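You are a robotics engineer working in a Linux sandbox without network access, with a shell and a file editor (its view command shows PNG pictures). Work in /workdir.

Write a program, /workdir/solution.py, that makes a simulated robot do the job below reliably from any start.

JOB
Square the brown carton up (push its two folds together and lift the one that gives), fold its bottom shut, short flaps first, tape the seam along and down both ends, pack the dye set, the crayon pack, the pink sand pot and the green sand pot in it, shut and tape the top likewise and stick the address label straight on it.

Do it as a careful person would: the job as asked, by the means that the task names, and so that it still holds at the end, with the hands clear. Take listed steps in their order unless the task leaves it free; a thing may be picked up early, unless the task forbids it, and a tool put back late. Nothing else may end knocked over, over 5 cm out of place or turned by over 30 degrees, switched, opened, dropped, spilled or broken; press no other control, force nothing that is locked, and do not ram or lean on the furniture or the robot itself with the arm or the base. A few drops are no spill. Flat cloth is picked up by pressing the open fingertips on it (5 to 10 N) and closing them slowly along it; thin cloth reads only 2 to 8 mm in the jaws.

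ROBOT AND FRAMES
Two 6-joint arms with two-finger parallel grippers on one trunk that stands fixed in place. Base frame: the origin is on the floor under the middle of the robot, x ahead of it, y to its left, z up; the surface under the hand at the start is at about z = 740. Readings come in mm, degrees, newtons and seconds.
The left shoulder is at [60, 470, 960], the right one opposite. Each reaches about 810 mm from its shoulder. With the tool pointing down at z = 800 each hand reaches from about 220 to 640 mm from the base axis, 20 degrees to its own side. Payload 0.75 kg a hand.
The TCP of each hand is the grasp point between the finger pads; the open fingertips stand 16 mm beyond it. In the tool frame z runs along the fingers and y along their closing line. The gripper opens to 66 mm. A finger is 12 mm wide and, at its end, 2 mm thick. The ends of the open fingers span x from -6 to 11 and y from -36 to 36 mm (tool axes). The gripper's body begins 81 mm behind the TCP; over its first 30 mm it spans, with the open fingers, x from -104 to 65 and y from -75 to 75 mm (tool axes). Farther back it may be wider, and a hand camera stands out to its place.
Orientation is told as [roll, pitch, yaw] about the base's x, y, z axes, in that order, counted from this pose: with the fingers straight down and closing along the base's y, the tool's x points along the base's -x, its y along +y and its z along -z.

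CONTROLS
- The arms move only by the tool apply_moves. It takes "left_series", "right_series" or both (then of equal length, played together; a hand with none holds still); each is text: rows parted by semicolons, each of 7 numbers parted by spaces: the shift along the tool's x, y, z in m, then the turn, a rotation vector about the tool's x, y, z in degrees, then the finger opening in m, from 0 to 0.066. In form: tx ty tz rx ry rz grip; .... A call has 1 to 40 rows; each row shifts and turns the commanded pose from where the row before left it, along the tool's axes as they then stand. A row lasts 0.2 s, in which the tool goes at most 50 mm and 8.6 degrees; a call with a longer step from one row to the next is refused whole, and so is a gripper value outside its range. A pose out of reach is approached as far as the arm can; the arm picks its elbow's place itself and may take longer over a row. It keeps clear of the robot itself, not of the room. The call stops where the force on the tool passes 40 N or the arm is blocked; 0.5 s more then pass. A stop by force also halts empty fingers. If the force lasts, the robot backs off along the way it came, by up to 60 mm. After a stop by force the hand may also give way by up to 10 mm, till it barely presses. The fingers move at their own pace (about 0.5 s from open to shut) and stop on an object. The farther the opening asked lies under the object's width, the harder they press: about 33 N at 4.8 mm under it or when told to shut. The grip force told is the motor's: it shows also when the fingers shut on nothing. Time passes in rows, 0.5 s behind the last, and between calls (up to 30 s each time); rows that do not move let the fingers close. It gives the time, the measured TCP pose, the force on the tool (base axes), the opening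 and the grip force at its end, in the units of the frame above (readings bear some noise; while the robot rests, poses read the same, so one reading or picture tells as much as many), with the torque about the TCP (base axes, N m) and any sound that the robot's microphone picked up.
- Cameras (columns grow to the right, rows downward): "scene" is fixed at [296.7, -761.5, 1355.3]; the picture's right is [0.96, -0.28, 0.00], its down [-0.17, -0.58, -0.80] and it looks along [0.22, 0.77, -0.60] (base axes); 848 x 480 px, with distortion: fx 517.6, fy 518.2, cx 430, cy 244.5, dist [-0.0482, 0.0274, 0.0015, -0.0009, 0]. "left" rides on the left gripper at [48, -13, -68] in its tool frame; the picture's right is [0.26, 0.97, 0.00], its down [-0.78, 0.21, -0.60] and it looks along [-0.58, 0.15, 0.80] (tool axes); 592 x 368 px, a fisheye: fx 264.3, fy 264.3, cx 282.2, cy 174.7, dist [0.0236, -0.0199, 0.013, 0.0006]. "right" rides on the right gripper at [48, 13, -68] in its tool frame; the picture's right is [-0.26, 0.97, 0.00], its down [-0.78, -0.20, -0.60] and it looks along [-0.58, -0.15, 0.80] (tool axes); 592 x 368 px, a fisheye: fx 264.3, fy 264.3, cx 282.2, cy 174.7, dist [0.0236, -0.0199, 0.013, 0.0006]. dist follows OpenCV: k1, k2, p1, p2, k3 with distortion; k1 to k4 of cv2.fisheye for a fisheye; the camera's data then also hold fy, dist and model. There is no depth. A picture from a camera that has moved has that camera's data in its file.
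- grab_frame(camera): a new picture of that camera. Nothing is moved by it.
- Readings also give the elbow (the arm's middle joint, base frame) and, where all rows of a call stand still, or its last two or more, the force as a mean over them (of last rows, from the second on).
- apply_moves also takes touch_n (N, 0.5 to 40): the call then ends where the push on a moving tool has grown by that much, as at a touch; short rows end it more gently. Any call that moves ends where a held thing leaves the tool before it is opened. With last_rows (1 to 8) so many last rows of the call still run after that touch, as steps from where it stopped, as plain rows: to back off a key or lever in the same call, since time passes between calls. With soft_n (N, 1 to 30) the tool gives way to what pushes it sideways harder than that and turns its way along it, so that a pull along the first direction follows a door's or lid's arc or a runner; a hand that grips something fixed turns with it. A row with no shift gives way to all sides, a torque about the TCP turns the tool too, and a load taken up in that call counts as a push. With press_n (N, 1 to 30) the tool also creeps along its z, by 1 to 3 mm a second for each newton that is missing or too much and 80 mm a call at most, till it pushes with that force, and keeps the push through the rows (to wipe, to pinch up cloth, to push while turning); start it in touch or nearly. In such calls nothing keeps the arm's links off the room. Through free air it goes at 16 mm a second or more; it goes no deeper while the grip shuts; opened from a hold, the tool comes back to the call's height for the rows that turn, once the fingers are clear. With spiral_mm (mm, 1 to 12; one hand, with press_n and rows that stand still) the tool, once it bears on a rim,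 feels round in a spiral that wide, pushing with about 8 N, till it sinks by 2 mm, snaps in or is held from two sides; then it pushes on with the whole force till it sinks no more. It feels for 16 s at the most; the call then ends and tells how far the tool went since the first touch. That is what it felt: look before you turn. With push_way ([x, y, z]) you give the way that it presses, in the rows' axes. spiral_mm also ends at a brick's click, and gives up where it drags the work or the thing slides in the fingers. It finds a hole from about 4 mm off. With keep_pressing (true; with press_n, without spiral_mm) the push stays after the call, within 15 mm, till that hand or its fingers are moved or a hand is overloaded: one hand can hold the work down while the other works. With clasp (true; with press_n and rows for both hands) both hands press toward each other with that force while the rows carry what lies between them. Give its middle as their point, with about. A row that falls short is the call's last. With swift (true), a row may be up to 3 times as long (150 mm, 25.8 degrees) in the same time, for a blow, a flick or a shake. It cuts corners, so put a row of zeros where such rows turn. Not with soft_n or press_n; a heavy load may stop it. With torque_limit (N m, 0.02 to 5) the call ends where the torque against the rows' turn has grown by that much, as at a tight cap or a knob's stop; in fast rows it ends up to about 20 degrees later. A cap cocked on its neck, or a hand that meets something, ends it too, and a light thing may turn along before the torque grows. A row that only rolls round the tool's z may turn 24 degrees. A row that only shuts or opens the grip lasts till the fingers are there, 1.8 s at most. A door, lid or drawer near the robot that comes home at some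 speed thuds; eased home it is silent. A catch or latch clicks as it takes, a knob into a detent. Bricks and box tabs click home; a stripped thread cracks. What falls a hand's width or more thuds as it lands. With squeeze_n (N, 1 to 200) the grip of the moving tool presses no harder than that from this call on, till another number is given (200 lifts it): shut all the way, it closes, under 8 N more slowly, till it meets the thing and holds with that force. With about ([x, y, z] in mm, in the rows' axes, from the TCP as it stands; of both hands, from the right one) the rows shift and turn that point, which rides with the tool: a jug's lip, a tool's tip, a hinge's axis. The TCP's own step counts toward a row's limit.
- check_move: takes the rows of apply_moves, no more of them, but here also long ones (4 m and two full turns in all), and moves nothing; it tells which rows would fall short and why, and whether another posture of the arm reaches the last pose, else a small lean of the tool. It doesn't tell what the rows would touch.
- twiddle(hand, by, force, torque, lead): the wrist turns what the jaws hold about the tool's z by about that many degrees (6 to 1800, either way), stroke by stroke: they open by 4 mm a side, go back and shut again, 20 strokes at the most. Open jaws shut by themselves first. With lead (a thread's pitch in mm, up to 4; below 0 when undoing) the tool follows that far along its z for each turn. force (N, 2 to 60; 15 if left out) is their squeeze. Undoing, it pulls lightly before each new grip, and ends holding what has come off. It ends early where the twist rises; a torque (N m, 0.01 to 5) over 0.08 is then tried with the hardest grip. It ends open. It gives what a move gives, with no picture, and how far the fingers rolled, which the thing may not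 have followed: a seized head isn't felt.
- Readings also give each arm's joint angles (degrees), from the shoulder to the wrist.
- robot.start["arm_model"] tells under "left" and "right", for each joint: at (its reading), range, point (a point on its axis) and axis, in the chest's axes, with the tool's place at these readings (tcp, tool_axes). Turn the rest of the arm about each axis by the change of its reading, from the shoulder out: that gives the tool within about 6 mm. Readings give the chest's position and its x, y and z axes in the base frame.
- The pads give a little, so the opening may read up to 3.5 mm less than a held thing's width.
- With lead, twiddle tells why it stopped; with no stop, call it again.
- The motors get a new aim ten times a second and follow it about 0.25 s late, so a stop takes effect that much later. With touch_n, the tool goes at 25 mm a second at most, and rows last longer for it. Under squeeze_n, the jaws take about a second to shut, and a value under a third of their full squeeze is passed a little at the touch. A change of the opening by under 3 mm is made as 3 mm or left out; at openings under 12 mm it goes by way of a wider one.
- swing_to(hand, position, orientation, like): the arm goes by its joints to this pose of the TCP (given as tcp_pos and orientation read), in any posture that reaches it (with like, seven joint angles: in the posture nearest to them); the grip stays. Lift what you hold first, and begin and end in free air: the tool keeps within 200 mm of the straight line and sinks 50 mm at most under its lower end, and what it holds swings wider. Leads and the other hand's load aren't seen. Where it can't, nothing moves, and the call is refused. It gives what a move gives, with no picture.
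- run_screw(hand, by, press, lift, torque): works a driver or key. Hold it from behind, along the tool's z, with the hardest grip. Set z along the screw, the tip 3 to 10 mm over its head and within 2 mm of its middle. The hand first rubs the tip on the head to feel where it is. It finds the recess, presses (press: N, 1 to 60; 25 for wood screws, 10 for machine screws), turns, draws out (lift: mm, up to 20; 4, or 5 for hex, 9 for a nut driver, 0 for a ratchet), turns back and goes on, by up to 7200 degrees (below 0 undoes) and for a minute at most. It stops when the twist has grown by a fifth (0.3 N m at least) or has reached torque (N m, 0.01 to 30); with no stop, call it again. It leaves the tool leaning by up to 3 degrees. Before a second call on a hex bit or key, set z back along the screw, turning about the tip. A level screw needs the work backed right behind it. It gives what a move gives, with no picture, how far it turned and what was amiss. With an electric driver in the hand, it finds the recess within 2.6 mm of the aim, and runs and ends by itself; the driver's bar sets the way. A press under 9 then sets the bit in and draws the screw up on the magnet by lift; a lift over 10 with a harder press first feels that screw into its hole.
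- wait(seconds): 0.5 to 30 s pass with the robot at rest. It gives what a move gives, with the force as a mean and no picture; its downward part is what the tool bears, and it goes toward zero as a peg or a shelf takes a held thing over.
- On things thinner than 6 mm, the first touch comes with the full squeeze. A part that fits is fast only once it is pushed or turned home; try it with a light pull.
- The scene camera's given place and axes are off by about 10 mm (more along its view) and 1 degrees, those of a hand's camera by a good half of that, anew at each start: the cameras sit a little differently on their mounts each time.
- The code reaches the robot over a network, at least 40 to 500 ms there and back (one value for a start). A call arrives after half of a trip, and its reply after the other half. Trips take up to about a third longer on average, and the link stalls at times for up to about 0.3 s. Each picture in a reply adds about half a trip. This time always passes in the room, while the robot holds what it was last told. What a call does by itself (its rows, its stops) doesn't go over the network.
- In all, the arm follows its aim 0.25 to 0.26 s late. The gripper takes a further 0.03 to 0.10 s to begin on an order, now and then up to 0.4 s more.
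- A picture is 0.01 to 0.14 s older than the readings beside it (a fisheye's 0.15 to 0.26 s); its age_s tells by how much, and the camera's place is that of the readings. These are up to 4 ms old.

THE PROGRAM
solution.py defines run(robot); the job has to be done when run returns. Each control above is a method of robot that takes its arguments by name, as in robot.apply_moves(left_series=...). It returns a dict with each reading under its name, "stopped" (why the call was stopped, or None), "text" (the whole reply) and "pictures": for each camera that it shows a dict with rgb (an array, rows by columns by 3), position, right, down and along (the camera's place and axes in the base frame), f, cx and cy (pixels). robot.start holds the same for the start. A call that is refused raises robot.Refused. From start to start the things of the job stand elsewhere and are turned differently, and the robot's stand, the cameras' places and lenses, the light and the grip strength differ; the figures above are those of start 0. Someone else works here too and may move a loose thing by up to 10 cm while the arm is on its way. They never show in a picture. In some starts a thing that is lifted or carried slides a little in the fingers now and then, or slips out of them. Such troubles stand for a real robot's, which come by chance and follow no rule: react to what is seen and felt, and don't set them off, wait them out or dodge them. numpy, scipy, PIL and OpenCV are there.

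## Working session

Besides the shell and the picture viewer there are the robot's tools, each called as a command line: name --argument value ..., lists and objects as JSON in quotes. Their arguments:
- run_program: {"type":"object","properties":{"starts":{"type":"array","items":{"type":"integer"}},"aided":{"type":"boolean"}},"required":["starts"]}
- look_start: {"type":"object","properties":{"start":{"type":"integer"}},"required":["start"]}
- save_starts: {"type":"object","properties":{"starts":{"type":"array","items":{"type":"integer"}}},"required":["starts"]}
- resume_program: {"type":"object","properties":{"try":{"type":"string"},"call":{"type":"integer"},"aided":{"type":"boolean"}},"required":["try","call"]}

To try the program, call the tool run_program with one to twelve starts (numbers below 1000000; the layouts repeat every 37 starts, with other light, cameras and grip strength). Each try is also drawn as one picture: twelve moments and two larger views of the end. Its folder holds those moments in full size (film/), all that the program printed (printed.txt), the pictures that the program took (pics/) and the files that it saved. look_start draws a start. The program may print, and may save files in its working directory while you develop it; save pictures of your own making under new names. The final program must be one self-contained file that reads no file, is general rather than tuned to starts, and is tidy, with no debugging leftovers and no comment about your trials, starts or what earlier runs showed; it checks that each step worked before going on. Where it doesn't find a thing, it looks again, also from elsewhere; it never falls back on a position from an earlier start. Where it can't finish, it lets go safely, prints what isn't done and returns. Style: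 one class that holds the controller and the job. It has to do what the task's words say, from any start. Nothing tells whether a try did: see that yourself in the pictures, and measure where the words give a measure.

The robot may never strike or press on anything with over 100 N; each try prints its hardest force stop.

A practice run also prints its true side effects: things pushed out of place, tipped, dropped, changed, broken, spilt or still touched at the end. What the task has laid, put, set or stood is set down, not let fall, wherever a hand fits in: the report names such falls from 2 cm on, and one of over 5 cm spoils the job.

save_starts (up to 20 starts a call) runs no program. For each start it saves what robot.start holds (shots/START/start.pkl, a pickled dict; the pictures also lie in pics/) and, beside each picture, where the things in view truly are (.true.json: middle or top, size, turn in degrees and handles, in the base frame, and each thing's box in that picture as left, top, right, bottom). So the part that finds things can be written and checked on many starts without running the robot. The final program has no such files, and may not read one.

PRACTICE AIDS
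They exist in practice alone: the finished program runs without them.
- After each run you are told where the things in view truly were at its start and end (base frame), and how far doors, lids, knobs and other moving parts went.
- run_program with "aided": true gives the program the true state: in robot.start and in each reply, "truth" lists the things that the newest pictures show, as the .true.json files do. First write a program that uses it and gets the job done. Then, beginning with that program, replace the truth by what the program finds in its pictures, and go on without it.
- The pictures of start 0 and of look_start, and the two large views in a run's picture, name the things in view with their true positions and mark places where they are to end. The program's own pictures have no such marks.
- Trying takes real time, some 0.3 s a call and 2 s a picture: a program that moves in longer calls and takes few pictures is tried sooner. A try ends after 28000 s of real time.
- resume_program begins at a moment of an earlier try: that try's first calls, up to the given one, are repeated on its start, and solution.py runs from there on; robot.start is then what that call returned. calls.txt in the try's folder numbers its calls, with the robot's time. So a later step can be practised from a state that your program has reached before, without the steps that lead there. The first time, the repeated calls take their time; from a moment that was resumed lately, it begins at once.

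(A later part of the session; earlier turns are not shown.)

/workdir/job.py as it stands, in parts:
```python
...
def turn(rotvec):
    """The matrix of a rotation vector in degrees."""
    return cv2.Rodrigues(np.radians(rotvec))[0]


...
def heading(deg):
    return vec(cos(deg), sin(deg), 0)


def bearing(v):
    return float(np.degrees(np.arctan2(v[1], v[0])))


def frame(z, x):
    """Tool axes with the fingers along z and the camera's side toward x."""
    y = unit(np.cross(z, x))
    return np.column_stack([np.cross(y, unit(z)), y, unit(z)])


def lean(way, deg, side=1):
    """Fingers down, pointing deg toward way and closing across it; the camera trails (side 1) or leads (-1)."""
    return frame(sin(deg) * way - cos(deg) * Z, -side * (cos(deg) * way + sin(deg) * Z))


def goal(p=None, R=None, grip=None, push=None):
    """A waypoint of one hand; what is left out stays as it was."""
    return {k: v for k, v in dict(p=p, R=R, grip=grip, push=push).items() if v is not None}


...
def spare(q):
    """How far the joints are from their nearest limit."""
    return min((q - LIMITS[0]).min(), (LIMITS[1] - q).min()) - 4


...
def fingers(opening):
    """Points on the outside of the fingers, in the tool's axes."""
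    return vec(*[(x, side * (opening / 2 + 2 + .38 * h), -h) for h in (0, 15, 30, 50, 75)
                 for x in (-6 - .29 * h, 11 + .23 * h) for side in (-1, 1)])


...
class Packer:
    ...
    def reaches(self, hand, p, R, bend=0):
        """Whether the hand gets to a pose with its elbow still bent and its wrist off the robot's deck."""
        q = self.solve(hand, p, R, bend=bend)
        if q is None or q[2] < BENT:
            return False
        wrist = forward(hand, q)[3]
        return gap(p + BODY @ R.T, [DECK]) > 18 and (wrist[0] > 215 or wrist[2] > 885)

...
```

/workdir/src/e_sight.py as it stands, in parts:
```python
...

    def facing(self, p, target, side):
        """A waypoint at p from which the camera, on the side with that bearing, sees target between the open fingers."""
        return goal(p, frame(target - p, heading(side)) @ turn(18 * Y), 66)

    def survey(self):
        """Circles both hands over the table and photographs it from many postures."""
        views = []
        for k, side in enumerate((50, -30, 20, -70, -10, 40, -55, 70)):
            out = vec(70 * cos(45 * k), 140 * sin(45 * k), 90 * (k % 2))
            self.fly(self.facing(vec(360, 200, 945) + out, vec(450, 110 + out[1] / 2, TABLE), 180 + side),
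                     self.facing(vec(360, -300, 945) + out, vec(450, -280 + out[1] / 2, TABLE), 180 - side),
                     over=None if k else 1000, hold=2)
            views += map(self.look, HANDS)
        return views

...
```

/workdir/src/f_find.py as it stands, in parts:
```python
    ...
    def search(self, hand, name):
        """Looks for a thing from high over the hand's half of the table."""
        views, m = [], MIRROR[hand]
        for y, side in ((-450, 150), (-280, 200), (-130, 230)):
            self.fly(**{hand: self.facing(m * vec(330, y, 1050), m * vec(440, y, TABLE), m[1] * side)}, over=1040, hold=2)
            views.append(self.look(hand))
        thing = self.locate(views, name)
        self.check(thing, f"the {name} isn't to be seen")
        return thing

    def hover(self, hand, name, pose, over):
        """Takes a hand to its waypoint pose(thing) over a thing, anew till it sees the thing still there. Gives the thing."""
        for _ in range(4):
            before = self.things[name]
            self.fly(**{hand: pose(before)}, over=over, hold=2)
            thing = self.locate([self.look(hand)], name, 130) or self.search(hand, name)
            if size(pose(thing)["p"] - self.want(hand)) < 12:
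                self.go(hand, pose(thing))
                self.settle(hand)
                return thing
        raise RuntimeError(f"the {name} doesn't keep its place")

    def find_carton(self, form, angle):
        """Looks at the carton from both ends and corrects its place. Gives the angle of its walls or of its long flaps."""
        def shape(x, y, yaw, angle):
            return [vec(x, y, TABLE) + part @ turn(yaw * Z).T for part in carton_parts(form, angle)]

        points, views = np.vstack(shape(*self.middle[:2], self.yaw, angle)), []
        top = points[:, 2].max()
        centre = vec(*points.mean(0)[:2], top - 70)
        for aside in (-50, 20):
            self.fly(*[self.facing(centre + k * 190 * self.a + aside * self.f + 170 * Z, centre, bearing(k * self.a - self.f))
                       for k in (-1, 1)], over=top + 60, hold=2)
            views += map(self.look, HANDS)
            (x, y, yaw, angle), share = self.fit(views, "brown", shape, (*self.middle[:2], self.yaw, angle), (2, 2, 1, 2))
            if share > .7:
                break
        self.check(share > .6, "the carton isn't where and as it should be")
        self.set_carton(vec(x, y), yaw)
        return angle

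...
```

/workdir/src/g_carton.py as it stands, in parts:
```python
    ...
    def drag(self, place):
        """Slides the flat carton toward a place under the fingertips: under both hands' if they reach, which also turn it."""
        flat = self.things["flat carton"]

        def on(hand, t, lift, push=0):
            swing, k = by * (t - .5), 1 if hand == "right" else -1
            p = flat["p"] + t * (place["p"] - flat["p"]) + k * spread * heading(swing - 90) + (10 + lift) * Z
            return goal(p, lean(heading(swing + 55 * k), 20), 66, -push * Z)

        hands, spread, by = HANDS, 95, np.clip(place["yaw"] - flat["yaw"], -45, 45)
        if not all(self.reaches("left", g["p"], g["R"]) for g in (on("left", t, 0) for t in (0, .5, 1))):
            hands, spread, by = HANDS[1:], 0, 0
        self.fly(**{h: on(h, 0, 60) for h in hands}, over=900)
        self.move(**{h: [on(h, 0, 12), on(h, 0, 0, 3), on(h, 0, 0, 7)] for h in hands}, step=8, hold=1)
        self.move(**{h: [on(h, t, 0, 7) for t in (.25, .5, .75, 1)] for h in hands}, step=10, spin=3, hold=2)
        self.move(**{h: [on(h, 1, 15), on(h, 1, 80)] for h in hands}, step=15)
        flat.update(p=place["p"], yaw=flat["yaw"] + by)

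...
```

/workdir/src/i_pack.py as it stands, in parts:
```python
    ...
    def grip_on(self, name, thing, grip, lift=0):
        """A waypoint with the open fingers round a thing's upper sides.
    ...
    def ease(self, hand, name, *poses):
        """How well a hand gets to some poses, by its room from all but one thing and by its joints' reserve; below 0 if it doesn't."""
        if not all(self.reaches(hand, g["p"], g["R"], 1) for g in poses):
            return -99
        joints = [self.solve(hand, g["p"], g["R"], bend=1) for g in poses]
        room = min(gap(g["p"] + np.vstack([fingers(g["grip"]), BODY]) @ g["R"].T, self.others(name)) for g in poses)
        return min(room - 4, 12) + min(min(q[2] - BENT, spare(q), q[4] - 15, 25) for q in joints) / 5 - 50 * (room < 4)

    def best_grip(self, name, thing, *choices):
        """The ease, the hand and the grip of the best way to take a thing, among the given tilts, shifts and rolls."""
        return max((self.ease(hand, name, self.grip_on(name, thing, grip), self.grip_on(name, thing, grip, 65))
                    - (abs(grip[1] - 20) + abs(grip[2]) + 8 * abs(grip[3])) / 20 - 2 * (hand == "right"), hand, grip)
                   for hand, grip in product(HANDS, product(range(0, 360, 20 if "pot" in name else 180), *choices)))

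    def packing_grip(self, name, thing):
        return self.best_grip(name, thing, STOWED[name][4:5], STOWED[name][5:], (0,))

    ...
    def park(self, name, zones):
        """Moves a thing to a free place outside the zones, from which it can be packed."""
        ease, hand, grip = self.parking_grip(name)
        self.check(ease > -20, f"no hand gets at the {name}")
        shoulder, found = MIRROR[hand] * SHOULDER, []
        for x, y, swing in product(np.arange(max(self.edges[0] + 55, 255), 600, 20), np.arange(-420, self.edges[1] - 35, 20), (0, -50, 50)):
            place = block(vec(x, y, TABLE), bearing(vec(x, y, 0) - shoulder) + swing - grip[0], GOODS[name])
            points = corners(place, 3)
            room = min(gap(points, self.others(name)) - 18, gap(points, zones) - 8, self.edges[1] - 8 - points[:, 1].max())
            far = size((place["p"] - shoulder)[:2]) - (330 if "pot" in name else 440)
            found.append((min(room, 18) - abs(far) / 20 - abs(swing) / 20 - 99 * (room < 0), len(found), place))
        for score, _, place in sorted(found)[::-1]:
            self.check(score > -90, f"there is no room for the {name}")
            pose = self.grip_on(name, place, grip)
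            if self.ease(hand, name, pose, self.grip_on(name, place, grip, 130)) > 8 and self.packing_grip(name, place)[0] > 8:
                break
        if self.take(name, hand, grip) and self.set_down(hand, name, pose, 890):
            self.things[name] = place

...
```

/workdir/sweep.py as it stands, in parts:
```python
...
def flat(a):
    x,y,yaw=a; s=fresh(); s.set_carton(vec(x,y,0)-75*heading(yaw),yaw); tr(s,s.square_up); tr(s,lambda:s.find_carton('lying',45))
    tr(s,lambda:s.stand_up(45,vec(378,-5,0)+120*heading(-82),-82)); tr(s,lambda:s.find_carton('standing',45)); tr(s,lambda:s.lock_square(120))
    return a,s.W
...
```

View /workdir/v/a.png

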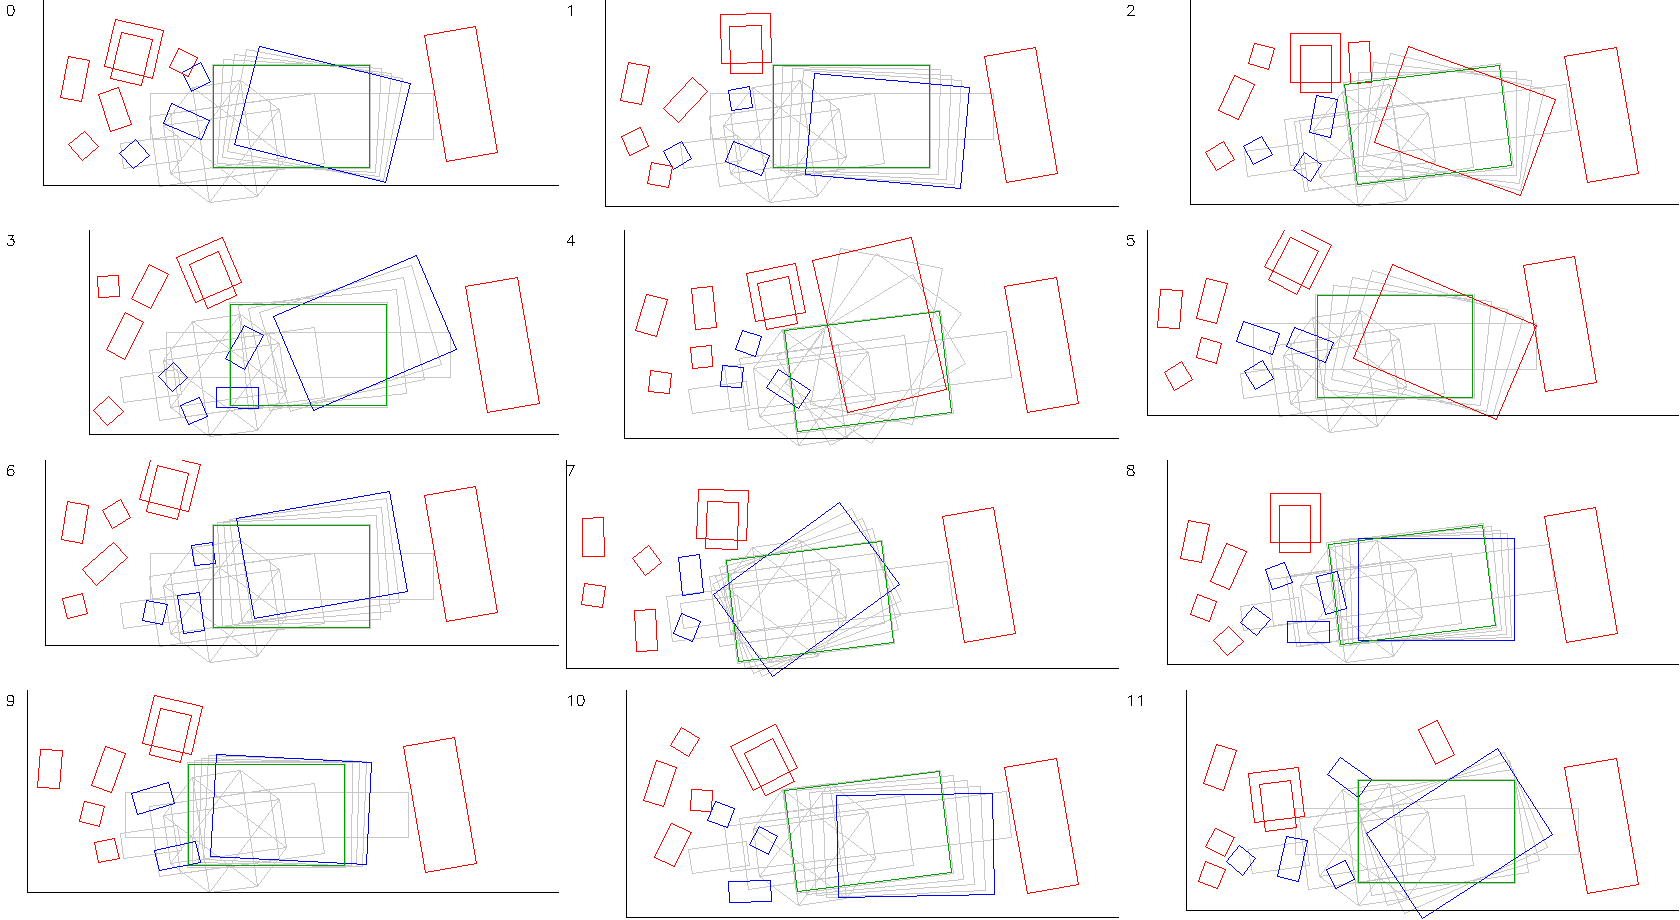

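```bash
cd /workdir; python3 - <<'E'
def sub(f,a,b):
    s=open(f).read(); assert a in s,(f,a); open(f,'w').write(s.replace(a,b,1))
sub('src/i_pack.py','''        return min(room - 4, 12) + min(min(q[2] - BENT, spare(q), q[4] - 15, 25) for q in joints) / 5 - 50 * (room < 4)''',
'''        reserve = min(min(q[2] - BENT, spare(q) - 3, q[4] - 14, 25) for q in joints)
        return min(room - 4, 12) + reserve / 5 - 50 * (room < 4) - 14 * (reserve < 0)''')
sub('src/i_pack.py','''        """Moves a thing to a free place outside the zones, from which it can be packed."""''','''        """Moves a thing to a free place outside the zones, from which it can be packed. The right hand only passes it on to the left."""''')
sub('src/i_pack.py','''        shoulder, found = MIRROR[hand] * SHOULDER, []
''','''        shoulder, zones, found = MIRROR["left"] * SHOULDER, zones if hand == "left" else [], []
''')
sub('src/i_pack.py','np.arange(-420, self.edges[1] - 35, 20), (0, -50, 50))','np.arange(-20, self.edges[1] - 35, 20), (0, -50, 50))')
sub('src/i_pack.py','''            pose = self.grip_on(name, place, grip)
            if self.ease(hand, name, pose, self.grip_on(name, place, grip, 130)) > 8 and self.packing_grip(name, place)[0] > 8:
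                break
''','''            held = {**place, "yaw": place["yaw"] + (hand == "right") * (90 if "pot" in name else 180 * (heading(place["yaw"] + grip[0])[0] < 0))}
            pose = self.grip_on(name, held, grip)
            if self.ease(hand, name, pose, self.grip_on(name, held, grip, 130)) > 8 and self.packing_grip(name, place)[0] > 8:
                break
''' if 0 else '''            pose = self.grip_on(name, place, grip)
            if self.ease(hand, name, pose, self.grip_on(name, place, grip, 130)) > 8 and self.packing_grip(name, place)[0] > 8:
                break
''')
sub('src/i_pack.py','bearing(vec(x, y, 0) - shoulder) + swing','bearing(vec(x, y, 0) - MIRROR[hand] * SHOULDER) + swing')
sub('src/i_pack.py','''- 2 * (hand == "right"), hand, grip)''','''- 5 * (hand == "right"), hand, grip)''')
sub('src/e_sight.py','''    def facing(self, p, target, side):
        """A waypoint at p from which the camera, on the side with that bearing, sees target between the open fingers."""
        return goal(p, frame(target - p, heading(side)) @ turn(18 * Y), 66)
''','''    def facing(self, hand, p, target, side):
        """A waypoint at p, or as near as the hand gets, from which its camera, on the side with that bearing, sees target."""
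        for _ in range(20):
            R = frame(target - p, heading(side)) @ turn(18 * Y)
            if self.reaches(hand, p, R, 1):
                break
            p = p + .12 * (self.rest(hand)["p"] - p) * (1, 1, 0)
        return goal(p, R, 66)

    def rest(self, hand):
        return goal(MIRROR[hand] * vec(400, -330, 1000), lean(X, 5), 66)
''')
sub('src/e_sight.py','self.facing(vec(360, 200','self.facing("left", vec(360, 200')
sub('src/e_sight.py','self.facing(vec(360, -300','self.facing("right", vec(360, -300')
sub('src/f_find.py','self.facing(m * vec(330','self.facing(hand, m * vec(330')
sub('src/f_find.py','''[self.facing(centre + k * 190 * self.a + aside * self.f + 170 * Z, centre, bearing(k * self.a - self.f))
                       for k in (-1, 1)]''','''[self.facing(h, centre + vec(aside, 190 * k, 170), centre, 180 - 45 * k) for h, k in zip(HANDS, (1, -1))]''')
sub('src/f_find.py','''            self.fly(**{hand: pose(before)}, over=over, hold=2)
''','''            self.fly(**{**{h: self.rest(h) for h in HANDS if not self.state[h]["push"].any()}, hand: pose(before)}, over=over, hold=2)
''')
sub('src/g_carton.py','''        hands, spread, by = HANDS, 95, np.clip(place["yaw"] - flat["yaw"], -45, 45)
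''','''        hands, by = HANDS, np.clip(place["yaw"] - flat["yaw"], -45, 45)
        spread = 97 / max(abs(cos(flat["yaw"] + by / 2)), .65)
''')
sub('src/g_carton.py','''            hands, spread, by = HANDS[1:], 0, 0
        self.fly(**{h: on(h, 0, 60) for h in hands}, over=900)''','''            hands, spread = HANDS[1:], 0
        self.fly(*[on(h, 0, 60) if h in hands else self.rest(h) for h in HANDS], over=900)''')
sub('src/g_carton.py',"under the fingertips: under both hands' if they reach, which also turn it.","under the fingertips, those of both hands if they reach it.")
E
export OMP_NUM_THREADS=1; time python3 plan.py 9 0 1 2 3 4 5 6 7 8 9 10 11 2>&1 | tail -30 | cut -c1-420
```

```text
0 PLACE [ 445.9 -213.8 -104. ] -> [ 440. -140.  -90.] STATION [380.  20.   0.] 0 parks 3 11s 
1 PLACE [ 405.5 -226.7  -95. ] -> [ 440. -140.  -90.] STATION [380.  20.   0.] 0 parks 3 12s 
2 PLACE [ 429.3 -267.5 -110. ] -> [ 420. -180.  -83.] STATION [370. -50.   0.] 60 parks 5 13s left DECK@spin_carton
3 PLACE [ 473.3 -316.   -67. ] -> [ 420. -180.  -90.] STATION [370.  20.   0.] 0 parks 1 6s FAIL@checkis no ; FAIL@hover left 
4 PLACE [ 492.1 -206.1   13. ] -> [ 380. -180.  -83.] STATION [350. -50.   0.] 50 parks 3 12s FAIL@stick_label right; left DECK@spin_carton; left LIMIT@turn_over; right DECK@spin_carton; right SINGULAR@drag
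5 PLACE [ 450.7 -219.  -113. ] -> [ 440. -100.  -90.] STATION [380.  20.   0.] 0 parks 3 12s left SINGULAR@hover; left SINGULAR@take_label; left STRETCHED@stick_label
6 PLACE [ 491.  -212.9  -80. ] -> [ 440. -140.  -90.] STATION [380.  20.   0.] 0 parks 3 11s 
7 PLACE [409.1 -30.7 -54. ] -> [380. -40. -83.] STATION [380.  20.   0.] 0 parks 2 12s right SINGULAR@put_gun; right SINGULAR@take_gun
8 PLACE [ 410. -200.  -90.] -> [ 420. -140.  -83.] STATION [380. -20.   0.] 40 parks 4 13s 
9 PLACE [ 433.1 -138.9  -93. ] -> [420. -80. -90.] STATION [380.  20.   0.] 0 parks 2 11s 
10 PLACE [ 347.3 -293.   -89. ] -> [ 380. -180.  -83.] STATION [350. -50.   0.] 50 parks 4 13s FAIL@press left ; left DECK@spin_carton; left DECK@take; left LIMIT@turn_over; right DECK@spin_carton; right LIMIT@put_gun; right LIMIT@tape_half
11 PLACE [ 374.8 -255.9  -57. ] -> [ 380. -200.  -90.] STATION [350. -50.   0.] 50 parks 4 13s FAIL@checkis no ; left DECK@spin_carton; left LIMIT@turn_over; right DECK@spin_carton; right LIMIT@put_gun; right LIMIT@tape_half
real	1m12.751s
user	2m20.229s
sys	0m0.128s
```

```bash
cd /workdir && wc -l src/*.py dev.py job.py
```

```text
    40 src/a_head.py
   190 src/b_geom.py
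    14 src/c_init.py
   217 src/d_arm.py
    96 src/e_sight.py
   136 src/f_find.py
   168 src/g_carton.py
   123 src/h_tape.py
   187 src/i_pack.py
   109 src/j_job.py
   136 dev.py
  1280 job.py
  2696 total
```

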